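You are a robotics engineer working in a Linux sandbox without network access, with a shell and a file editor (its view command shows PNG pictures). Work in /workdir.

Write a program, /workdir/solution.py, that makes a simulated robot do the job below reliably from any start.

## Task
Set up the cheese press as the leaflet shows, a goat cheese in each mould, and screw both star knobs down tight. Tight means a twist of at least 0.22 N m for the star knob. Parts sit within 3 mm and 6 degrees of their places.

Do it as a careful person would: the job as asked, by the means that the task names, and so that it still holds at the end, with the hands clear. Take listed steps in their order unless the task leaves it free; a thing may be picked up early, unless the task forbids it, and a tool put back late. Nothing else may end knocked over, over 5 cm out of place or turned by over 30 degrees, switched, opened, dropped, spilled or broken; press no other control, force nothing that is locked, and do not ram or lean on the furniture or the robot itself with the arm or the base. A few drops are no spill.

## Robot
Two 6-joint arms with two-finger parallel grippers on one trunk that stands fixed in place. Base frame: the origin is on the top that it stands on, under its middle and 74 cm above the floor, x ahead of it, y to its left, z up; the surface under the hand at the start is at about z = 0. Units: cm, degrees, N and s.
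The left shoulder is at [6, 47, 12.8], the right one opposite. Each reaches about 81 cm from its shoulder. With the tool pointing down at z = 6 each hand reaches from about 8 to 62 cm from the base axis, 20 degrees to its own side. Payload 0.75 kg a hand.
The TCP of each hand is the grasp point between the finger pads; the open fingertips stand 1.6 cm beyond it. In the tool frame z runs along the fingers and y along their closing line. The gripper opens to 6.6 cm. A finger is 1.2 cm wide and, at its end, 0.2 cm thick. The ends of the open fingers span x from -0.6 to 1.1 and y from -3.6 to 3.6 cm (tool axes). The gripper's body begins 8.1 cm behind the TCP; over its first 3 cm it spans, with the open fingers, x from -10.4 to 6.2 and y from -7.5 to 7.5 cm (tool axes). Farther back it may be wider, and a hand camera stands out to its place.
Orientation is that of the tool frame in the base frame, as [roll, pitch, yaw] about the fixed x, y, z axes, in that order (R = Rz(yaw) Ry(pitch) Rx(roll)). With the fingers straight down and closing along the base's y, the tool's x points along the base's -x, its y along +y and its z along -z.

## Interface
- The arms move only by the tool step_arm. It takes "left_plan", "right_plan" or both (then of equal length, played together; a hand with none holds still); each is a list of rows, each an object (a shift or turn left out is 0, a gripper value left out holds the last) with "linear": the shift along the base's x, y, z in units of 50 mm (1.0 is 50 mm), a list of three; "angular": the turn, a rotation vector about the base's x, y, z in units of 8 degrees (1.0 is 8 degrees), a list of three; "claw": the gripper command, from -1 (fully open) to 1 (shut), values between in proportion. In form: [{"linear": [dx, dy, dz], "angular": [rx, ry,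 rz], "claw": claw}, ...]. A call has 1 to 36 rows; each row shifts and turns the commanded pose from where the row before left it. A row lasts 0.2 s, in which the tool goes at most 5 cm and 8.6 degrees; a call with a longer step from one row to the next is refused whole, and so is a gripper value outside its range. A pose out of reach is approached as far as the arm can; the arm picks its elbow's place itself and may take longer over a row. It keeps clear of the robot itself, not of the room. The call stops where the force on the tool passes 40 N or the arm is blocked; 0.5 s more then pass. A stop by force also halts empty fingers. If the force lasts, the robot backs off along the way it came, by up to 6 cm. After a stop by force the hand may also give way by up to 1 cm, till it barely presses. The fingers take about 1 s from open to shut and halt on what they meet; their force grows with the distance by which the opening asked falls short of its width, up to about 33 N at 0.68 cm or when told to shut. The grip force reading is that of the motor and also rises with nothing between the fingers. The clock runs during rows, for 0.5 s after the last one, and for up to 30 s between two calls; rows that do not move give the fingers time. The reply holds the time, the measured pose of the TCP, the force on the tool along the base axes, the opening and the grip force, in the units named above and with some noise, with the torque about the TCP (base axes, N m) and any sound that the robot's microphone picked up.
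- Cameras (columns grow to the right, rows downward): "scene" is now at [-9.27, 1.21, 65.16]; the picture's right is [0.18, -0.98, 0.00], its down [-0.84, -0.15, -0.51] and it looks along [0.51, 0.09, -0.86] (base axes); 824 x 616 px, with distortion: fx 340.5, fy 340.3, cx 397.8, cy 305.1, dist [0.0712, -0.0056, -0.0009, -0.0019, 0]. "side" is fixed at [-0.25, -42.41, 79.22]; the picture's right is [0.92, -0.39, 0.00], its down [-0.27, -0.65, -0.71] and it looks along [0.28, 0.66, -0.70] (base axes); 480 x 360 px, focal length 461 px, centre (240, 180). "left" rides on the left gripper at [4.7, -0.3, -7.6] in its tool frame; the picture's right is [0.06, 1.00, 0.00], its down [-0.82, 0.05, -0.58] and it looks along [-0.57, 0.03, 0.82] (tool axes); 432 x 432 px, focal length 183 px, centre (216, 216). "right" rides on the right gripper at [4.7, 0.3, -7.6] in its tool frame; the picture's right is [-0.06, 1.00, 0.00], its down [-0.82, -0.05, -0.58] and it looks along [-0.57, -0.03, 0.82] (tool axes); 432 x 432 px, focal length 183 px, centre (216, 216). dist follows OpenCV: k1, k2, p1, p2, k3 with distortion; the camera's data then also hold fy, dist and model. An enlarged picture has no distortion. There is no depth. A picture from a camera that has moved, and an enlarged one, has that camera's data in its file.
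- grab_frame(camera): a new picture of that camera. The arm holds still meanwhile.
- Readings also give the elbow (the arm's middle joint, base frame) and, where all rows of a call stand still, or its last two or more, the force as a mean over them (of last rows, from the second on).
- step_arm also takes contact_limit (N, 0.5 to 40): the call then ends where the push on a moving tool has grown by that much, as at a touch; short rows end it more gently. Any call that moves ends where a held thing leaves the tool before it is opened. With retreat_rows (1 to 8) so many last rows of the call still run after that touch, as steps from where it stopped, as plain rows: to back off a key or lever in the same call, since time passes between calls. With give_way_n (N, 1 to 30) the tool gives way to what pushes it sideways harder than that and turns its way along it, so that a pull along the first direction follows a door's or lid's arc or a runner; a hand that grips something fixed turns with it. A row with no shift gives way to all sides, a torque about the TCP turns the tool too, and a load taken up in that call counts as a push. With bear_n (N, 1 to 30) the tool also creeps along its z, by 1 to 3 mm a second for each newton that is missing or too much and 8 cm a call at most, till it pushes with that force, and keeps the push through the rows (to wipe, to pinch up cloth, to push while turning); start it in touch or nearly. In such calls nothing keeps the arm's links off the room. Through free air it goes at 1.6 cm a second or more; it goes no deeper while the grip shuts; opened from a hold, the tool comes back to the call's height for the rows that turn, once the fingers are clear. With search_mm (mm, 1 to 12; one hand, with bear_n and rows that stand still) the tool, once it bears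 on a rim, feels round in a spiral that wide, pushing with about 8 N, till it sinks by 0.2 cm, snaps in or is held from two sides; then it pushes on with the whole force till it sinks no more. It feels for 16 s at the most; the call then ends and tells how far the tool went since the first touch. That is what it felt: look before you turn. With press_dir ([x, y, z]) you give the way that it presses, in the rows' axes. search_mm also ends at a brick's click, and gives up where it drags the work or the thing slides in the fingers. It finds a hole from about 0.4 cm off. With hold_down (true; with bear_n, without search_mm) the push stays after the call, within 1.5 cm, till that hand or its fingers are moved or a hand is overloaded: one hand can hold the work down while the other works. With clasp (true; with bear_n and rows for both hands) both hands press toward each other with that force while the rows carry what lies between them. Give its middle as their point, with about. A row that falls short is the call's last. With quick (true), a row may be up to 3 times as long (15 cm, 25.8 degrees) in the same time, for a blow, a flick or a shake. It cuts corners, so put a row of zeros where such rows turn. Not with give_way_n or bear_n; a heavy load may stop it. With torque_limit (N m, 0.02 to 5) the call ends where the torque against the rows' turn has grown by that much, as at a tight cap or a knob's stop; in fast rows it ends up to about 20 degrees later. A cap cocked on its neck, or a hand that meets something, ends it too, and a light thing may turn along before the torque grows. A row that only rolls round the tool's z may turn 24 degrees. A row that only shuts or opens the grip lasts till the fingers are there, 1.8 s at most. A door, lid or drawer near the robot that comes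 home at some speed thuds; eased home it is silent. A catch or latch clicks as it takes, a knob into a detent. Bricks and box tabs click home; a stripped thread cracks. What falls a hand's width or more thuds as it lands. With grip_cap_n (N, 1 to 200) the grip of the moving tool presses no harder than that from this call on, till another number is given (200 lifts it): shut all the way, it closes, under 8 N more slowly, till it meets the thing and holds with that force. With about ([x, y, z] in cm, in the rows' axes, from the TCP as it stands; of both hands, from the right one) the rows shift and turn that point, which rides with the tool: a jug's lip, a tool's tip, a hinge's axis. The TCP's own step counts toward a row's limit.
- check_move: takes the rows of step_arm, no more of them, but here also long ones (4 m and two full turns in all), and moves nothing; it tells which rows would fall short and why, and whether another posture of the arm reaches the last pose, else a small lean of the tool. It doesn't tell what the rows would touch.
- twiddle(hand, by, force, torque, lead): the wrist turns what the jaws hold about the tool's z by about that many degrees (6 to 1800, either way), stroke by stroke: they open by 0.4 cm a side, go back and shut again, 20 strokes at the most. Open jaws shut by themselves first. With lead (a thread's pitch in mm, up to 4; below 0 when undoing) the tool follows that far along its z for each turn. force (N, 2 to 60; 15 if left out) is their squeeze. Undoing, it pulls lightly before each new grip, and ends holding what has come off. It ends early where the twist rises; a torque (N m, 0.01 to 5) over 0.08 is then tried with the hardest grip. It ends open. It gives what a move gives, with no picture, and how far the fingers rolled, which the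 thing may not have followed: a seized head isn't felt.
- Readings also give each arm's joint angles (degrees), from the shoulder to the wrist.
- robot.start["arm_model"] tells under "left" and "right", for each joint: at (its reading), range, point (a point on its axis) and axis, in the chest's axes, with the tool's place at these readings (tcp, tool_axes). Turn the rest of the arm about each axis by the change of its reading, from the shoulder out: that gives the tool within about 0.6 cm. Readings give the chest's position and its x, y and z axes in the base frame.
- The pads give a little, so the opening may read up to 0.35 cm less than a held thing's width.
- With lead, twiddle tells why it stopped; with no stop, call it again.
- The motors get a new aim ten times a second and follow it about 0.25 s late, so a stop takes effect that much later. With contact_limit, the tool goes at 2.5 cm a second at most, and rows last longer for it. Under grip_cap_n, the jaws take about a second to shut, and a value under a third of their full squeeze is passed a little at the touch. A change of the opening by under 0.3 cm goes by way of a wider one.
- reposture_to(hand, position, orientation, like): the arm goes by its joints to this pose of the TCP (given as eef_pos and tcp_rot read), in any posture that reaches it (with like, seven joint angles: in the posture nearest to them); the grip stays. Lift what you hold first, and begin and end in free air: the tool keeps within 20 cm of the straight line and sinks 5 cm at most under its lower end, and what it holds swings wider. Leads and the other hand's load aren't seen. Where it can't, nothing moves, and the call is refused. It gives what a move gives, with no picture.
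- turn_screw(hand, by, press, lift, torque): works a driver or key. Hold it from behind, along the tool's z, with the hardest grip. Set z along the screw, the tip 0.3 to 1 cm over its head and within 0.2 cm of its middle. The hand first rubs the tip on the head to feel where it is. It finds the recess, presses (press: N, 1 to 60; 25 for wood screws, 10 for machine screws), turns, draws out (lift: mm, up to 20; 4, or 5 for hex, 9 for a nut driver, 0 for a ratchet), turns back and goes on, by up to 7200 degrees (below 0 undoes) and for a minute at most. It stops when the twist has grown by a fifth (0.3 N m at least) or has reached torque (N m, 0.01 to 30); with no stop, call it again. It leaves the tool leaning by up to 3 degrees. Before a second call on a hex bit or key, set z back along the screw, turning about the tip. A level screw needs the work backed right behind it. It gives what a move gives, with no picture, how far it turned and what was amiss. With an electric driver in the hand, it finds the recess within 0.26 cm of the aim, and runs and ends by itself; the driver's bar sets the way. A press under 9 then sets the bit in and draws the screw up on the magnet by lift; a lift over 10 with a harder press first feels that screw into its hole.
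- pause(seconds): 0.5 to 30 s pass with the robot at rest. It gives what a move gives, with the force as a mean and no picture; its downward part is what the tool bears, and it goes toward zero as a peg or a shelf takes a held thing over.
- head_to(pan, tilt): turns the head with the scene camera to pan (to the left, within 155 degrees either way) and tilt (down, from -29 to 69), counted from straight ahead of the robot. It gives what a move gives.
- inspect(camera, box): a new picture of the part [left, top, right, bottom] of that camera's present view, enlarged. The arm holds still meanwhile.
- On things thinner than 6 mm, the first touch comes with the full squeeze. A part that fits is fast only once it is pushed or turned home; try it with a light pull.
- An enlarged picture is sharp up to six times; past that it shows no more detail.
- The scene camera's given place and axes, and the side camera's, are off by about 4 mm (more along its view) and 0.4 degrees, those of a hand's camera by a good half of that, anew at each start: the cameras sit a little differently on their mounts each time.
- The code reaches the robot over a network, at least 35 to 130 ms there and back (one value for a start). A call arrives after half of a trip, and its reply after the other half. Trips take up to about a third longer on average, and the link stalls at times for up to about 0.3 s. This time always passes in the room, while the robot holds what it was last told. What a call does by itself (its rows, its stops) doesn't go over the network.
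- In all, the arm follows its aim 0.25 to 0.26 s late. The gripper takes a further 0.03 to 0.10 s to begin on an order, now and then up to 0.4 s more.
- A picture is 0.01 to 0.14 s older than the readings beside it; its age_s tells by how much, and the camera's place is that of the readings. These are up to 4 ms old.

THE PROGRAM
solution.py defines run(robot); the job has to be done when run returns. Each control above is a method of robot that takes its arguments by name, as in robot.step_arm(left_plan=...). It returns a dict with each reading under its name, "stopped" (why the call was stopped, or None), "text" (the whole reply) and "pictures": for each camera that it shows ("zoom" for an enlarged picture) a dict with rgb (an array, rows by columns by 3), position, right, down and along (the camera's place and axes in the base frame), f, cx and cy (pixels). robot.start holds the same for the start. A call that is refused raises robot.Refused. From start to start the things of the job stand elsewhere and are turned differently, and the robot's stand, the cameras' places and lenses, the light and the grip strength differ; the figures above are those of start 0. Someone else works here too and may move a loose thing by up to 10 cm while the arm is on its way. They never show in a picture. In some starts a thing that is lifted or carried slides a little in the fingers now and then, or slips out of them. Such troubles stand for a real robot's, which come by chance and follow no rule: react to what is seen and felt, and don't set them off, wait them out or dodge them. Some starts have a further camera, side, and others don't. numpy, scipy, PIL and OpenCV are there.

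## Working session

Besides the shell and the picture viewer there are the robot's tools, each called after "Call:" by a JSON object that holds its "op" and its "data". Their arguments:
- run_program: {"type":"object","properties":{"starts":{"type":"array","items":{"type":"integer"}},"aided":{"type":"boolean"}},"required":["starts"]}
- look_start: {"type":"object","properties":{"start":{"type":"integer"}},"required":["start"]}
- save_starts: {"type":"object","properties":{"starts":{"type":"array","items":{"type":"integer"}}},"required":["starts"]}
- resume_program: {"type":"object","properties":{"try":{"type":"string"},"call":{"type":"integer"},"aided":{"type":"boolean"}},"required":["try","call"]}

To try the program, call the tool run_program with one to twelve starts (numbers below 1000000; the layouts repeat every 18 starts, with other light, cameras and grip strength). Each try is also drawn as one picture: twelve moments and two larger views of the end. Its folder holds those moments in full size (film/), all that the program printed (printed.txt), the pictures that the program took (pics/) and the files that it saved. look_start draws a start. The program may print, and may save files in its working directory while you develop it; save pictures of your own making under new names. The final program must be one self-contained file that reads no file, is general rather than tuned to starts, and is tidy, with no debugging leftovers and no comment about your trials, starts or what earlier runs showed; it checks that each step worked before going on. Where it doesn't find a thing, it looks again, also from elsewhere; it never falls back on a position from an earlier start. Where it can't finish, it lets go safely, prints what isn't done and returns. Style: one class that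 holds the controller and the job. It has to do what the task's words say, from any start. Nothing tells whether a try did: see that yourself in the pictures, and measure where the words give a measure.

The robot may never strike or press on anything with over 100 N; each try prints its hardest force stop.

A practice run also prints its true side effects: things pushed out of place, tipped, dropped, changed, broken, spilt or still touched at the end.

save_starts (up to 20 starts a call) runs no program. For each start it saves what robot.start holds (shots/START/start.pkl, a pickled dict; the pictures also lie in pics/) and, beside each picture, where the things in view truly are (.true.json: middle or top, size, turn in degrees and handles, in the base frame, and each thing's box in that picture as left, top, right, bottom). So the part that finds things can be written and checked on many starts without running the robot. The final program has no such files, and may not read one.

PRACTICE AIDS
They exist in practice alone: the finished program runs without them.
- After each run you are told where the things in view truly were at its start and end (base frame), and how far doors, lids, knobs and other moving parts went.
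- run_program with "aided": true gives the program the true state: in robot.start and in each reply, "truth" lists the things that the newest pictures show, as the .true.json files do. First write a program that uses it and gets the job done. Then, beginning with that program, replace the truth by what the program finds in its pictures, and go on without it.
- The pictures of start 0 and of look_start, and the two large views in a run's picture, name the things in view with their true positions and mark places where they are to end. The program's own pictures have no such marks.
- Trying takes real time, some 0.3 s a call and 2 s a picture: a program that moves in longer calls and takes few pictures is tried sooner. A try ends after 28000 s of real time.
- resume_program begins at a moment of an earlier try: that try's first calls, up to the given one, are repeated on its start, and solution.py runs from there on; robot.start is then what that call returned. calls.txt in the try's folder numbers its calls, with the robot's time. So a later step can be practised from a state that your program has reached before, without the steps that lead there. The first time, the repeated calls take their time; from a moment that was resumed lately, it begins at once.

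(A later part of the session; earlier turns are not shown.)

```bash
cd /workdir && ls && ls src runs && cat src/a_vision.py
```

```text
dbg.py
kin.py
ld.py
meas.pkl
meas.py
mont.py
p_fric.py
p_fric2.py
pics
pnp.pkl
pnp.py
runs
shots
solution.py
src
start0
t1.py
t10.py
t11.py
t12.pkl
t12.py
t13.py
t14.pkl
t14.py
t15.py
t16.py
t17.py
t2.py
t3.pkl
t3.py
t4.py
t5.py
t6.py
t7.py
t8.pkl
t8.py
t9.py
vis0.py
runs:
002_start2
003_start2
004_start2
004_start20
005_start13
005_start17
005_start3
005_start4
005_start8
005_start9
006_start13
006_start3
006_start8
008_start13
008_start3
008_start8

src:
a2_find.py
a_vision.py
b_arm.py
"""Sets up the cheese press: plate, moulds, cheeses, followers, bar, collars, springs, collars and knobs.

The parts are found by fitting their outlines to the pictures. The same fits tell where each hand truly is
and how a part lies in the fingers. Lengths are in cm, angles in degrees; a pose is a 4 x 4 matrix.
"""
from types import SimpleNamespace as Record

import cv2
import numpy as np
from scipy.spatial.transform import Rotation

# ---------------------------------------------------------------- poses


def pose(place=(0, 0, 0), turn=(0, 0, 0)):
    """The pose with this origin and rotation vector."""
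    T = np.eye(4)
    T[:3, :3] = cv2.Rodrigues(np.radians(np.array(turn, float)))[0]
    T[:3, 3] = place
    return T


def inv(T):
    return np.linalg.inv(T)


def put(T, points):
    return np.asarray(points, float) @ T[:3, :3].T + T[:3, 3]


def shifted(T, step):
    return pose(step) @ T


def moved(T, step, about=None):
    """T after a shift step[:3] and a turn step[3:] about its own origin or a given point."""
    about = T[:3, 3] if about is None else about
    return pose(about + step[:3], step[3:]) @ pose(-about) @ T


def gap(A, B):
    """The shift and turn that take A to B."""
    return np.r_[B[:3, 3] - A[:3, 3], Rotation.from_matrix(B[:3, :3] @ A[:3, :3].T).as_rotvec(degrees=True)]


def norm(v):
    return float(np.linalg.norm(v))


def yaw_of(T):
    return float(np.degrees(np.arctan2(T[1, 0], T[0, 0])))


def tilt_of(T):
    return float(np.degrees(np.arccos(np.clip(T[2, 2], -1, 1))))


def wrap(angle, period=360):
    return (angle + period / 2) % period - period / 2


# ---------------------------------------------------------------- the shapes of the parts


def prism(rim, z0, z1, bevel, **more):
    """An upright solid with this outline. Its edges are drawn a little inside where they are rounded."""
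    along = np.roll(rim, -1, 0) - np.roll(rim, 1, 0)
    along /= np.linalg.norm(along, axis=1, keepdims=True)
    fields = dict(bore=0, sign=1, lines=True, feet=True, creases=True, solid=True, weight=1.0)
    return Record(rim=rim, out=along[:, ::-1] * [1, -1], z0=z0, z1=z1, inset=0.29 * bevel, **{**fields, **more})


def disc(r, z0, z1, x=0.0, bevel=0.0, lobe=0.0, **more):
    a = np.linspace(0, 2 * np.pi, 72 if lobe else int(np.clip(24 * r, 24, 56)), endpoint=False)
    radius = r + lobe * np.cos(6 * a)
    rim = np.c_[x + radius * np.cos(a), radius * np.sin(a)]
    return prism(rim, z0, z1, bevel, **{'x': x, 'r': r, 'half': None, 'lines': not lobe, **more})


def block(hx, hy, z0, z1, x=0.0, bevel=0.0, **more):
    u = np.linspace(-1, 1, max(5, int(2.2 * hx)) + 2)[1:-1] * hx
    v = np.linspace(-1, 1, max(5, int(3.0 * hy)) + 2)[1:-1] * hy
    sides = [np.c_[u, 0 * u - hy], np.c_[0 * v + hx, v], np.c_[-u, 0 * u + hy], np.c_[0 * v - hx, -v]]
    solid = prism(np.vstack(sides) + [x, 0], z0, z1, bevel, x=x, r=None, half=(hx, hy), lines=False, **more)
    solid.out = np.vstack([np.tile(n, (len(s), 1)) for s, n in zip(sides, [(0, -1), (1, 0), (0, 1), (-1, 0)])])
    return solid


def ring(r, z, x=0.0, **more):
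    """The rim of a hole or a face: an edge without a solid."""
    return disc(r, z, z, x, solid=False, lines=False, feet=False, **{'sign': 0, **more})


def flat(corners, z):
    """A chain of edges at the height z, drawn with its solid on the left."""
    sides = [np.linspace(a, b, int(3 * norm(np.subtract(b, a))) + 9)[1:-1] for a, b in zip(corners, corners[1:])]
    chain = prism(np.vstack(sides), z, z, 0, x=0, r=None, solid=False, lines=False, feet=False)
    chain.out = np.vstack([np.tile((s[1] - s[0])[::-1] * [1, -1] / norm(s[1] - s[0]), (len(s), 1)) for s in sides])
    return chain


BASE_TOP, ROD_X, ROD_TOP, POCKET_X, OPEN = 2.35, 13.5, 18.6, 6.6, 6.6
SHAPES = {
    'base': [block(16, 5.5, 0, BASE_TOP, bevel=0.28, creases=False)]
    + [disc(0.385, 3.0, 16.2, s * ROD_X, sign=0, feet=False, creases=False, weight=0.3) for s in (-1, 1)]
    + [disc(0.385, 16.2, ROD_TOP - 0.1, s * ROD_X, sign=0, feet=False, creases=False) for s in (-1, 1)],
    'plate': [block(11, 3.1, 0, 1.08)] + [ring(2.66, 1.08, k * POCKET_X) for k in (-1, 0, 1)]
    + [block(0.25, 1.4, 1.0, 3.0, s * 10.75, bevel=0.1, feet=False, weight=0.0) for s in (-1, 1)],
    'mould': [disc(2.6, 0, 5.6, bore=2.4, sign=0, bevel=0.05, creases=False), ring(2.37, 5.6, sign=1)],
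    'cheese': [disc(2.15, 0, 3.8, bevel=0.2, sign=0)],
    'follower': [disc(2.25, 0, 0.75, bevel=0.15, creases=False), disc(0.85, 0.75, 4, bevel=0.1, feet=False)],
    'bar': [block(15.5, 1.7, 0, 1.56)] + [ring(0.46, 1.56, s * ROD_X) for s in (-1, 1)],
    'collar': [disc(1.39, 0, 0.75, bevel=0.05, creases=False), ring(0.45, 0.75)],
    'spring': [disc(0.88, 0, 3.5, bevel=0.15, creases=False), ring(0.58, 3.4)],
    'knob': [disc(1.75, 1.35, 2.22, lobe=0.19, bevel=0.1, creases=False), disc(0.8, 0, 1.3, weight=0.0)],
    'board': [block(12.5, 4.28, 0, 1.12, bevel=0.3, creases=False)],
    'turret': [disc(11, 0, 2.5, weight=0.0), disc(6.5, 2.5, 16, weight=0.0)],
    'trunk': [disc(5, 0, 4, weight=0.0), disc(2.5, 4, 60, weight=0.0)],
    'fingers': [flat([(1.25, 0.35), (0.85, 1.55), (-0.2, 1.55), (-0.9, -3.1)], s * OPEN / 2) for s in (-1, 1)],
}
# The mix of log red, green and blue in which a part stands out, and the contrast that makes a clear edge.
TINTS = {
    'base': ((1, -0.6, -0.4), 0.10), 'bar': ((1, -0.6, -0.4), 0.10), 'plate': ((-1, 0.8, 0.2), 0.25),
    'mould': ((-0.3, -0.4, -0.3), 0.12), 'cheese': ((1, 0.3, -1), 0.2), 'follower': ((0.4, 0.6, -1), 0.3),
    'collar': ((-0.4, -0.4, -0.2), 0.2), 'knob': ((-0.4, -0.4, -0.2), 0.2), 'spring': ((1, -1, 0), 0.3),
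    'board': ((-1, 0, 1), 0.3), 'fingers': ((-0.4, -0.4, -0.2), 0.3),
}
SYMMETRY = {'base': 180, 'plate': 180, 'bar': 180, 'board': 180, 'knob': 60}


def new_part(kind, T):
    return Record(kind=kind, T=T, state='loose', score=0.0)


def height(kind):
    return max(s.z1 for s in SHAPES[kind])


def edges_of(part, eye):
    """Points on the edges that face the eye: place, tangent, outward direction, sign and weight of each."""
    eye = put(inv(part.T), eye)
    rows = []

    def add(points, tangent, out, sign, weight, keep):
        n = len(points)
        rows.append(np.c_[points, np.broadcast_to(tangent, (n, 3)), np.broadcast_to(out, (n, 3)),
                          np.broadcast_to(sign, n), np.broadcast_to(weight, n)][keep])

    for s in SHAPES[part.kind]:
        if not s.weight:
            continue
        n = len(s.rim)
        facing = ((eye[:2] - s.rim) * s.out).sum(1) > 0
        tangent = np.c_[-s.out[:, 1], s.out[:, 0], np.zeros(n)]
        for z, up in ((s.z1, 1), (s.z0, -1))[:1 + s.feet]:
            face = (eye[2] - z) * up > 0
            points = np.c_[s.rim - s.inset * s.out, np.full(n, z - up * s.inset)]
            if not s.solid:
                add(points, tangent, np.c_[s.out, np.zeros(n)], s.sign, s.weight, np.full(n, face or not s.r))
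                continue
            out = np.c_[s.out, np.full(n, up)]
            add(points, tangent, out, s.sign, s.weight, facing != face)
            add(points, tangent, out, 0, 0.4 * s.weight, facing & face & s.creases)
        way = eye[:2] - (s.x, 0)
        if s.lines and norm(way) > 1.05 * s.r:
            z = np.linspace(s.z0, s.z1, int(np.clip(5 * (s.z1 - s.z0), 3, 14)) + 2)[1:-1]
            for side in (-1, 1):
                a = np.arctan2(way[1], way[0]) + side * np.arccos(s.r / norm(way))
                out = np.array([np.cos(a), np.sin(a), 0])
                add(np.outer(z, (0, 0, 1)) + s.r * out + (s.x, 0, 0), (0, 0, 1), out, s.sign, s.weight, z == z)
    E = np.vstack(rows)
    R = part.T[:3, :3]
    return np.c_[put(part.T, E[:, :3]), E[:, 3:6] @ R.T, E[:, 6:9] @ R.T, E[:, 9:]]


def hides(part, points, eye, margin):
    """Which of the points the part, grown by the margin, hides from the eye."""
    back = inv(part.T)
    P = put(back, points)
    D = put(back, eye) - P
    D[np.abs(D) < 1e-6] = 1e-6
    hidden = np.zeros(len(P), bool)
    for s in SHAPES[part.kind]:
        if not s.solid:
            continue
        Q = P - (s.x, 0, 0)
        slack = margin - s.inset
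        spans = [(2, s.z0 - min(slack, 0), s.z1 + min(slack, 0))]
        if s.half:
            spans += [(k, -s.half[k] - slack, s.half[k] + slack) for k in (0, 1)]
        t0, t1 = np.zeros(len(P)), np.ones(len(P))
        for k, low, high in spans:
            a, b = (low - Q[:, k]) / D[:, k], (high - Q[:, k]) / D[:, k]
            t0, t1 = np.maximum(t0, np.minimum(a, b)), np.minimum(t1, np.maximum(a, b))
        hit = t0 < t1
        if s.r:
            def off(t):
                return np.hypot(Q[:, 0] + t * D[:, 0], Q[:, 1] + t * D[:, 1])
            nearest = -(Q[:, :2] * D[:, :2]).sum(1) / (D[:, :2] ** 2).sum(1)
            hit &= (off(np.clip(nearest, t0, t1)) < s.r + slack) & (np.maximum(off(t0), off(t1)) > s.bore - slack)
        hidden |= hit
    return hidden


# ---------------------------------------------------------------- pictures


def new_view(picture):
    """A picture with its camera; the pose's axes are the picture's right, its down and the line of sight."""
    u, _, vt = np.linalg.svd(np.array([picture['right'], picture['down'], picture['along']], float).T)
    T = pose(picture['position'])
    T[:3, :3] = u @ vt
    rgb = cv2.GaussianBlur(np.asarray(picture['rgb'], np.float32), (0, 0), 0.8)
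    return Record(T=T, f=picture['f'], centre=np.array([picture['cx'], picture['cy']]) - 0.5, rgb=rgb,
                  log=np.log(rgb + 12), free=np.ones(rgb.shape[:2], np.uint8))


def project(view, points):
    q = (np.asarray(points, float) - view.T[:3, 3]) @ view.T[:3, :3]
    return q[..., :2] / np.maximum(q[..., 2:], 0.1) * view.f + view.centre


def on_level(view, pixels, z):
    """Where the lines of sight of these pixels meet the height z."""
    pixels = np.asarray(pixels, float)
    rays = np.concatenate([(pixels - view.centre) / view.f, np.ones(pixels.shape[:-1] + (1,))], -1) @ view.T[:3, :3].T
    return view.T[:3, 3] + rays * ((z - view.T[2, 3]) / np.minimum(rays[..., 2:], -1e-3))


def sample(image, pixels):
    """The image's values at a two-dimensional array of places."""
    pixels = np.clip(pixels, -9, 9999).astype(np.float32)
    return cv2.remap(image, pixels[..., 0], pixels[..., 1], cv2.INTER_LINEAR, borderMode=cv2.BORDER_REPLICATE)


def in_view(view, pixels, border=3):
    h, w = view.free.shape
    u, v = np.rint(np.clip(pixels, -9, 9999)).astype(int).T
    inside = (u >= border) & (u < w - border) & (v >= border) & (v < h - border)
    return (inside & (view.free[np.clip(v, 0, h - 1), np.clip(u, 0, w - 1)] > 0)).T


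def outline(view, part, others=()):
    """The edge points of a part that the view shows, with their pixels and outward normals in the picture."""
    eye = view.T[:3, 3]
    E = edges_of(part, eye)
    E = E[in_view(view, project(view, E[:, :3])) & ((E[:, :3] - eye) @ view.T[:3, 2] > 1)]
    for other in others:
        if len(E):
            E = E[~hides(other, E[:, :3], eye, -0.04 if other is part else 0.12)]
    P = E[:, :3]
    uv = project(view, P)
    along = project(view, P + 0.01 * E[:, 3:6]) - uv
    n = along[:, ::-1] * [1, -1] / (np.linalg.norm(along, axis=1, keepdims=True) + 1e-9)
    n *= np.where(((project(view, P + 0.01 * E[:, 6:9]) - uv) * n).sum(1) < 0, -1, 1)[:, None]
    return Record(P=P, uv=uv, n=n, sign=E[:, 9], weight=E[:, 10])


def contrast(view, kind, line, at, width):
    """How clear an edge there is at each of the places tried for each point of the outline: up to 1."""
    mix, clear = TINTS[kind]
    step = sample(view.log, at - width * line.n[:, None]) - sample(view.log, at + width * line.n[:, None])
    signed = np.clip(step @ np.float32(mix) / clear, -0.5, 1)
    step = np.abs(step)
    any_way = np.minimum(np.maximum(np.maximum(step[..., 0], step[..., 1]), step[..., 2]) / 0.16, 1) * 1.3 - 0.3
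    return np.where(line.sign[:, None] > 0, signed, any_way) * in_view(view, at, 0)


def search(view, parts, others, reach, about, budget=500):
    """The common motion of the parts, within reach in each of six ways, that lays them best on the view's edges.

    It gives the motion as a pose, and the match of the outlines there.
    """
    lines = [(p.kind, outline(view, p, others)) for p in parts]
    stride = 1 + sum(len(line.P) for _, line in lines) // 300
    lines = [(kind, Record(**{k: v[::stride] for k, v in vars(line).items()})) for kind, line in lines if len(line.P) > 3]
    motion, reach = np.eye(4), np.array(reach, float)
    if not lines:
        return motion, 0.0
    ways = np.flatnonzero(reach)
    reach = reach[ways]
    while True:
        flows = []
        for _, line in lines:
            line.uv = project(view, put(motion, line.P))
            flows.append(np.stack([project(view, put(moved(motion, 0.01 * np.eye(6)[k], about), line.P)) - line.uv
                                   for k in ways], 1) * 100)
        pace = np.sqrt(np.median((np.vstack(flows) ** 2).sum(2), 0)) + 1e-6
        width = 1.3
        while np.prod(2 * np.ceil(reach * pace / width) + 1) > budget:
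            width *= 1.15
        axes = [np.linspace(-r, r, 2 * int(np.ceil(r * p / width)) + 1) for r, p in zip(reach, pace)]
        steps = np.stack(np.meshgrid(*axes), -1).reshape(-1, len(ways))
        total = sum(line.weight @ contrast(view, kind, line, line.uv[:, None] + steps @ flow, max(1.5, 0.8 * width))
                    for (kind, line), flow in zip(lines, flows)) / max(sum(line.weight.sum() for _, line in lines), 12)
        step = np.zeros(6)
        step[ways] = steps[(total - 0.02 * ((steps / reach) ** 2).sum(1)).argmax()]
        motion = moved(motion, step, about)
        if width < 1.6:
            return motion, float(total.max())
        reach = np.minimum(0.7 * reach, 1.4 * width / pace)


def nearest_edges(view, kind, line, reach):
    """For each point of the outline, how far along its normal the picture's edge lies, and how clear it is."""
    s = np.arange(-reach - 1.5, reach + 1.6, 0.5)
    at = line.uv[:, None] + s[:, None] * line.n[:, None]
    side = (line.n[:, ::-1] * [1, -1])[:, None]
    profile = (sample(view.rgb, at - side) + sample(view.rgb, at) + sample(view.rgb, at + side)) / 3
    slope = np.linalg.norm(profile[:, 3:-1] - profile[:, 1:-3], axis=2)
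    log = np.log(profile + 12)
    step = log[:, :-6] - log[:, 6:]
    mix, clear = TINTS[kind]
    clarity = np.where(line.sign[:, None] > 0, step @ np.float32(mix) / clear, np.abs(step).max(2) / 0.12)
    a, b, c = slope[:, :-2], slope[:, 1:-1], slope[:, 2:]
    merit = (b >= a) & (b >= c) & (clarity > 0.3)
    merit = merit * np.sqrt(b * np.clip(clarity, 0, 1.5)) * np.exp(-0.7 * (s[3:-3] / reach) ** 2)
    pick = np.arange(len(merit)), merit.argmax(1)
    a, b, c = a[pick], b[pick], c[pick]
    offset = s[3:-3][pick[1]] + np.clip(0.25 * (a - c) / np.minimum(a - 2 * b + c, -1e-3), -0.5, 0.5)
    return offset, np.clip(clarity[pick], 0, 1) * (merit[pick] > 0)


def fit(views, parts, others=(), camera=None, reaches=(4, 2.5, 2)):
    """Moves parts, and the views' common camera, till the outlines lie on the pictures' edges.

    parts holds (part, spread) pairs; a spread gives the six standard deviations of its pose, as camera does.
    Each part gets a score: the share of its outline that was found.
    """
    spreads = np.concatenate([np.zeros(6) if camera is None else camera] + [s for _, s in parts]).astype(float)
    free = spreads > 0
    total = np.zeros(len(spreads))
    for reach in reaches:
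        A, residuals, sigmas, weights, owners, shown = [], [], [], [], [], []
        for view in views:
            eye, R = view.T[:3, 3], view.T[:3, :3]
            for k, (part, _) in enumerate(parts):
                line = outline(view, part, others)
                if not len(line.P):
                    continue
                offset, clarity = nearest_edges(view, part.kind, line, reach)
                q = (line.P - eye) @ R
                scale = view.f / q[:, 2]
                g = np.c_[line.n, -(line.n * q[:, :2]).sum(1) / q[:, 2]] * scale[:, None] @ R.T
                rows = np.zeros((len(g), len(spreads)))
                rows[:, :6] = -np.c_[g, np.radians(np.cross(line.P - eye, g))]
                rows[:, 6 * k + 6:6 * k + 12] = np.c_[g, np.radians(np.cross(line.P - part.T[:3, 3], g))]
                A.append(rows[:, free])
                residuals.append(offset)
                sigmas.append(np.hypot(0.35, 0.012 * scale))
                weights.append(line.weight * clarity)
                shown.append(line.weight)
                owners.append(np.full(len(g), k))
        for part, _ in parts:
            part.score = part.shown = 0.0
        if not A:
            return
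        A, (r, sigma, weight, owner, shown) = np.vstack(A), map(np.concatenate, (residuals, sigmas, weights, owners, shown))
        x = np.zeros(free.sum())
        for softness in np.linspace(reach / 2, 0, 6) if free.any() else ():
            w = weight / (1 + ((r - A @ x) / (1.3 * sigma + softness)) ** 2) ** 2 / (2 * sigma) ** 2
            x = np.linalg.solve((A.T * w) @ A + np.diag(spreads[free] ** -2.0),
                                A.T @ (w * r) - total[free] / spreads[free] ** 2)
        step = np.zeros(len(spreads))
        step[free] = x
        total += step
        for view in views:
            view.T = moved(view.T, step[:6])
        found = np.minimum(2 * weight, shown) * (np.abs(r - A @ x) < 0.3 + 1.5 * sigma)
        for k, (part, _) in enumerate(parts):
            part.T = moved(part.T, step[6 * k + 6:6 * k + 12])
            part.shown = float(shown[owner == k].sum())
            part.score = float(found[owner == k].sum() / max(part.shown, 12))


def on_table(kind, spread):
    """The spread of a part that stands on a level surface."""
    return np.array([spread, spread, 0, 0, 0, (kind in SYMMETRY) * spread * (30 if kind == 'knob' else 5)])


def settle_on(view, part, others, reach, turn=0.0):
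    """Slides and turns a standing part to where the view shows it; gives the match of its outline."""
    turn = 30 if part.kind == 'knob' else turn * (part.kind in SYMMETRY)
    motion, match = search(view, [part], others, (reach, reach, 0, 0, 0, turn), part.T[:3, 3], 1500 if turn else 500)
    part.T = motion @ part.T
    return match
```

```bash
cd /workdir && cat src/a2_find.py && cat src/b_arm.py
```

```text
# ---------------------------------------------------------------- finding parts anywhere on the table

CELL = 0.25
TABLE = np.stack(np.meshgrid(np.arange(2, 54, CELL), np.arange(-34, 60, CELL), indexing='ij'), -1)
# Colours against the table's, in log units: brightness, red over green, yellow over blue.
HUE_AXES = np.float32([(1 / 6, 1 / 6, 1 / 6), (1, -1, 0), (0.5, 0.5, -1)])
HUES = {'table': (0, 0, 0), 'wood': (-0.12, 0.16, 0.24), 'teal': (-0.15, -0.5, -0.43), 'grey': (-0.33, -0.07, -0.15),
        'cream': (0.2, -0.04, -0.02), 'yellow': (-0.1, 0.11, 0.55), 'red': (-0.33, 0.54, 0.16),
        'blue': (-0.18, -0.29, -0.49)}
# For each kind, in the order of search: its colour, and the height at which that fills its footprint.
LOOKS = {'base': ('wood', BASE_TOP), 'plate': ('teal', 1), 'bar': ('wood', 1.2), 'board': ('blue', 1), 'mould': ('grey', 5.6),
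         'cheese': ('cream', 3.8), 'follower': ('yellow', 0.75), 'spring': ('red', 1.8), 'knob': ('grey', 1.9),
         'collar': ('grey', 0.5)}


def likeness(views, kind, foot):
    """A map of the table that tells where the views show the kind's colour at the kind's height."""
    colour, z = LOOKS[kind]
    share, count = np.zeros((2,) + TABLE.shape[:2], np.float32)
    for view in views:
        pixels = project(view, np.dstack([TABLE, np.full(share.shape, foot + z)]))
        shown = in_view(view, pixels, 0)
        if shown.sum() > 100:
            hues = sample(view.log, pixels)[shown] @ HUE_AXES.T
            hues -= np.median(hues[::7], 0)
            bare = (np.abs(hues) < (0.2, 0.05, 0.06)).all(1)
            plane = np.c_[TABLE[shown], np.ones(len(hues))]
            hues[:, 0] -= plane @ np.linalg.lstsq(plane[bare][::7], hues[bare][::7, 0], rcond=None)[0]
            votes = {name: 1 / (((hues - np.float32(hue)) ** 2).sum(1) + 0.002) ** 2 for name, hue in HUES.items()}
            share[shown] += votes[colour] / sum(votes.values())
            count += shown
    return share / np.maximum(count, 1)


def stencil(kind, yaw):
    """Weights that sum a map over the kind's footprint, less a band around it."""
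    solid = SHAPES[kind][0]
    n = int(np.abs(solid.rim).max() * 1.1 / CELL) + 6
    grid = np.stack(np.meshgrid(*[np.arange(-n, n + 1) * CELL] * 2, indexing='ij'), -1) @ pose(turn=(0, 0, yaw))[:2, :2]
    outside = (np.abs(grid) - solid.half).max(2) if solid.half else np.linalg.norm(grid, axis=2) - solid.r
    inner, band = outside < -0.1, (outside > 0.3) & (outside < 1.1)
    return np.float32(inner / inner.sum() - 0.7 * band / band.sum())


def candidates(views, kind, foot):
    """The likeliest places for parts of this kind, with how well the colours fit there."""
    share = likeness(views, kind, foot)
    yaws = np.arange(0, 180, 4) if SHAPES[kind][0].half else [0]
    maps = np.stack([cv2.filter2D(share, -1, stencil(kind, yaw), borderType=cv2.BORDER_CONSTANT) for yaw in yaws])
    best = maps.max(0)
    for _ in range(3 if len(yaws) > 1 else 14):
        cell = np.unravel_index(best.argmax(), best.shape)
        if best[cell] < 0.12:
            return
        yield new_part(kind, pose((*TABLE[cell], foot), (0, 0, yaws[maps[:, cell[0], cell[1]].argmax()]))), best[cell]
        best[np.linalg.norm(TABLE - TABLE[cell], axis=2) < 2.5] = 0


def beside(part, points):
    """For each solid of a standing part and each point, the level distance between them, and the solids' tops."""
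    P = put(inv(part.T), points)
    gaps, tops = [], []
    for s in SHAPES[part.kind]:
        if s.solid:
            Q = np.abs(P[..., :2] - (s.x, 0))
            gaps.append(np.linalg.norm(np.maximum(Q - s.half, 0), axis=-1) if s.half else np.linalg.norm(Q, axis=-1) - s.r)
            tops.append(part.T[2, 3] + s.z1)
    return np.array(gaps), np.array(tops)


def overlaps(a, b):
    """Whether two parts would fill the same space."""
    return any(((gaps < 0.01) & (tops > p.T[2, 3] + 0.3)[:, None]).any() and q.T[2, 3] < p.T[2, 3] + height(p.kind) - 0.3
               for p, q in ((a, b), (b, a))
               for gaps, tops in [beside(q, put(p.T, np.c_[0.8 * SHAPES[p.kind][0].rim, np.zeros(len(SHAPES[p.kind][0].rim))]))])


def stand(part, others):
    """Sets a part on the board where it is over it, else on the table."""
    raised = any(o.kind == 'board' and beside(o, part.T[:3, 3])[0][0] < 0.01 for o in others)
    part.T[2, 3] = raised * height('board')


def find_parts(views, wanted, known, least=0.55):
    """Up to the wanted number of each kind, apart from the parts that are known already."""
    found = []
    for kind in filter(wanted.get, LOOKS):
        around, tried = known + found, []
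        feet = (height('board'), 0) if kind == 'cheese' else (0,)
        for part, colour in (pair for foot in feet for pair in candidates(views, kind, foot)):
            sure = [p for merit, p in tried if merit > 0.78]
            if len(sure) >= wanted[kind]:
                break
            if any(overlaps(part, other) for other in around + sure):
                continue
            clearest = max(views, key=lambda view: len(outline(view, part).P))
            for _ in feet:
                stand(part, around)
                match = settle_on(clearest, part, around + [part], 0.9, 4)
            if match > 0.4 and not any(overlaps(part, other) for other in around + sure):
                fit(views, [(part, on_table(kind, 0.3))], around + [part], reaches=(4, 2.5))
                tried.append((0.6 * part.score + 0.25 * match + 0.15 * colour, part))
        for merit, part in sorted(tried, key=lambda pair: -pair[0]):
            room = sum(p.kind == kind for p in found) < wanted[kind] and not any(overlaps(part, p) for p in found)
            if room and merit > least - 0.15 * (kind == 'board'):
                found.append(part)
    return found


# ---------------------------------------------------------------- the arms

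JOINTS = [0, 1, 3, 4, 5, 6]
# How far an arm may differ from its readings: the joints' zeros, the sag of three joints, the arm's place and lean.
ARM_SPREAD = np.r_[[2.0, 2.0, 2.5, 3.5, 3.5, 3.5], [0.7, 1.5, 0.7], [0.5, 0.5, 0.4, 0.3, 0.3]]


def new_arm(name, model, chest):
    axes = np.array(model['axis'], float)[JOINTS]
    tool = pose(model['tcp'])
    tool[:3, :3] = Rotation.from_matrix(np.array(model['tool_axes']).T).as_matrix()
    points = np.array(model['point'], float)[JOINTS]
    return Record(name=name, axes=axes / np.linalg.norm(axes, axis=1, keepdims=True), points=points, chest=pose(chest),
                  tool=tool, at=np.array(model['at'], float)[JOINTS], limits=np.array(model['range'], float)[JOINTS],
                  shoulder=points[1] + chest, wrist=put(inv(tool), points[4]), errors=np.zeros(len(ARM_SPREAD)),
                  doubt=np.diag(ARM_SPREAD ** 2), local=np.zeros(6), lead=np.zeros(6), mount=None, held=None, grip=None)


def chain(arm, q):
    """The tool's pose as it is read at these joint angles, and each joint's axis and place."""
    T, axes, points = arm.chest, [], []
    for axis, point, angle in zip(arm.axes, arm.points, q - arm.at):
        axes.append(T[:3, :3] @ axis)
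        points.append(T[:3, :3] @ point + T[:3, 3])
        step = pose(turn=axis * angle)
        step[:3, 3] = point - step[:3, :3] @ point
        T = T @ step
    return T @ arm.tool, np.array(axes), np.array(points)


def model_pose(arm, q, e):
    """Where the tool is when the joints read q, if the arm's errors are e."""
    T, axes, points = chain(arm, q)

    def load(joint, place):
        lever = (place - points[joint]) / 30
        return lever[0] * axes[joint, 1] - lever[1] * axes[joint, 0]
    sag = [0, e[6] * (load(1, points[2]) + load(1, points[4])), e[7] * load(2, points[4]), 0, e[8] * load(4, T[:3, 3]), 0]
    return moved(chain(arm, q + e[:6] + sag)[0], np.r_[e[9:], 0], points[0])


def true_pose(arm, q=None):
    """Where the tool truly is, now or at these joint readings."""
    return moved(model_pose(arm, arm.q if q is None else q, arm.errors), arm.local)


def learn(arm, seen):
    """Updates the arm's errors from the pose in which its tool was seen to be."""
    prior, doubt = arm.errors, arm.doubt + np.diag((0.01 * ARM_SPREAD) ** 2)
    for _ in range(2):
        expected = model_pose(arm, arm.q, arm.errors)
        H = np.stack([gap(expected, model_pose(arm, arm.q, arm.errors + 0.01 * e)) * 100 for e in np.eye(len(prior))], 1)
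        gain = doubt @ H.T @ np.linalg.inv(H @ doubt @ H.T + np.diag(np.square([0.15] * 3 + [0.3] * 3)))
        arm.errors = prior + gain @ (gap(expected, seen) + H @ (arm.errors - prior))
    arm.doubt = doubt - gain @ H @ doubt
    arm.local = gap(model_pose(arm, arm.q, arm.errors), seen)


def joints_for(arm, goal, q, as_read=False):
    """The joint readings, near q, that bring the tool to the goal; None where it is out of reach."""
    q = np.array(q, float)
    for _ in range(14):
        T, axes, points = chain(arm, q)
        miss = gap(T if as_read else true_pose(arm, q), goal)
        if norm(miss[:3]) < 0.003 and norm(miss[3:]) < 0.015:
            return q
        J = np.c_[np.radians(np.cross(axes, T[:3, 3] - points)), axes].T
        step = np.linalg.solve(J.T @ J + 1e-5 * np.eye(6), J.T @ miss)
        q = q + step * min(1, 30 / np.abs(step).max())
        if not as_read:
            q = np.clip(q, arm.limits[:, 0] + (3, 3, 24, 3, 3, 3), arm.limits[:, 1] - 3)
    return None


def posture_for(arm, goal):
    """A first guess at the joint angles for a pose with the fingers pointing down."""
    way = put(goal, arm.wrist) - arm.shoulder
    q = np.array([-np.degrees(np.arctan2(way[1], way[0])), 10, 80, 0, 90, 0])
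    q[5] = wrap(yaw_of(goal) - yaw_of(chain(arm, q)[0]))
    return q


def play_of(arm, q):
    """By how much each joint trails its command through friction, and by how much through the arm's weight."""
    lever = norm((chain(arm, q)[0][:3, 3] - arm.shoulder)[:2])
    return np.array([0.09, 0.016 * lever, 0.3, 0.08, 0.12, 0.05]), np.array([0, 0.022 * lever, 0, 0, 0, 0])


# ---------------------------------------------------------------- the hand and the room that it needs

TIP, PAD_X = 1.55, 0.3
# Cross-sections of a finger in the tool frame: z, least and greatest x, thickness.
FINGER = np.array([(-7.4, -2.3, 2.9, 2.6), (-5.5, -2.3, 2.9, 2.6), (-3.4, -1.2, 2.7, 1.9), (-1.0, -0.7, 1.7, 1.1),
                   (TIP, -0.25, 0.9, 0.22)])


def slab(x0, x1, y, front, back):
    """Points on the front and back of a box in the tool frame."""
    return [(u, v, z) for z, pitch in ((front, 1), (back, 2.5)) for u in np.linspace(x0, x1, int((x1 - x0) / pitch) + 2)
            for v in np.linspace(-y, y, int(2 * y / pitch) + 2)]


BODY = np.array(slab(-3.3, 3.3, 3.9, -7.4, -11) + slab(-2.45, 2.45, 7.4, -7.4, -11) + slab(3.4, 6.3, 0.99, -6.6, -9)
                + slab(-11.2, -3.3, 2.45, -9.3, -15) + slab(-2.9, 2.9, 2.9, -15, -20))


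def finger_points(opening, side, z):
    x0, x1, thick = (np.interp(z, FINGER[:, 0], column) for column in FINGER[:, 1:].T)
    return np.vstack([np.c_[x, side * (opening / 2 + y), z] for x in (x0, (x0 + x1) / 2, x1) for y in (0 * thick, thick)])


def hand_points(opening):
    z = np.linspace(FINGER[0, 0], TIP, 12)
    return np.vstack([BODY, finger_points(opening, -1, z), finger_points(opening, 1, z)])


def part_points(kind):
    return np.vstack([np.c_[s.rim * k, np.full(len(s.rim), z)][::1 if s.half else 3]
                      for s in SHAPES[kind] if s.solid for z in (s.z0, s.z1) for k in (0.5, 1)])


def mask_hand(view, tool, opening):
    """Marks what the fingers and their rail cover in a hand camera's picture."""
    rail = [(x, y, z) for x, z in ((-6, -5.6), (-6, -7.3)) for y in (-15, 15)]
    for points in [finger_points(opening, side, FINGER[1:, 0]) for side in (-1, 1)] + [rail]:
        hull = cv2.convexHull(np.clip(project(view, put(tool, points)), -9000, 9000).astype(np.int32))
        cv2.fillConvexPoly(view.free, hull, 0)
        cv2.polylines(view.free, [hull], True, 0, int(3 + view.f / 80))


def clearances(points, parts):
    """For each solid of the parts and each set of points, how far they are apart. Height above counts threefold."""
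    rows = []
    for part in parts:
        gaps, tops = beside(part, points)
        rows.append(np.hypot(np.maximum(gaps, 0), 3 * np.maximum(points[..., 2] - tops[:, None, None], 0)).min(2))
    return np.vstack(rows)


def lifts(points, parts, margin):
    """By how much each set of points has to rise to pass over the table and the parts."""
    need = 1.0 - points[..., 2]
    for part in parts:
        gaps, tops = beside(part, points)
        need = np.maximum(need, np.where(gaps < margin, tops[:, None, None] + 1.4 - points[..., 2], 0).max(0))
    return np.maximum(need.max(1), 0)


def arch(heights):
    """The lowest curve without dips that lies over these heights."""
    n = len(heights)
    curve = np.array(heights, float)
    for i in range(n):
        for j in range(i + 2, n):
            curve[i:j + 1] = np.maximum(curve[i:j + 1], np.linspace(heights[i], heights[j], j - i + 1))
    return curve


# For each kind: its width between the pads, and the heights above its foot of the fingertips and of the pinch.
GRIPS = {'plate': (6.2, 0.5, 0.8), 'mould': (5.2, 3.9, 4.7), 'cheese': (4.3, 2.8, 3.3), 'follower': (1.7, 2.1, 2.9),
         'bar': (3.4, 0.3, 0.9), 'collar': (2.8, 0.12, 0.45), 'spring': (1.8, 1.6, 2.4), 'knob': (3.8, 1.0, 1.8)}


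def grip_of(kind, lean, side=0):
    """The tool's pose in the frame of a part that it holds, leaning about the closing line and sideways."""
    _, tips, pinch = GRIPS[kind]
    T = pose((0, 0, pinch), (side, 0, 0)) @ pose(turn=(0, 180 + lean, 0)) @ pose((-PAD_X, 0, pinch - tips - TIP))
    ends = put(T, [(x, y * GRIPS[kind][0] / 2, TIP) for x in FINGER[-1, 1:3] for y in (-1, 1)])
    return shifted(T, (0, 0, tips - ends[:, 2].min()))


def upright(T, place):
    """The pose at this place that stands upright and faces the way that T does."""
    return pose(place, (0, 0, yaw_of(T)))
```

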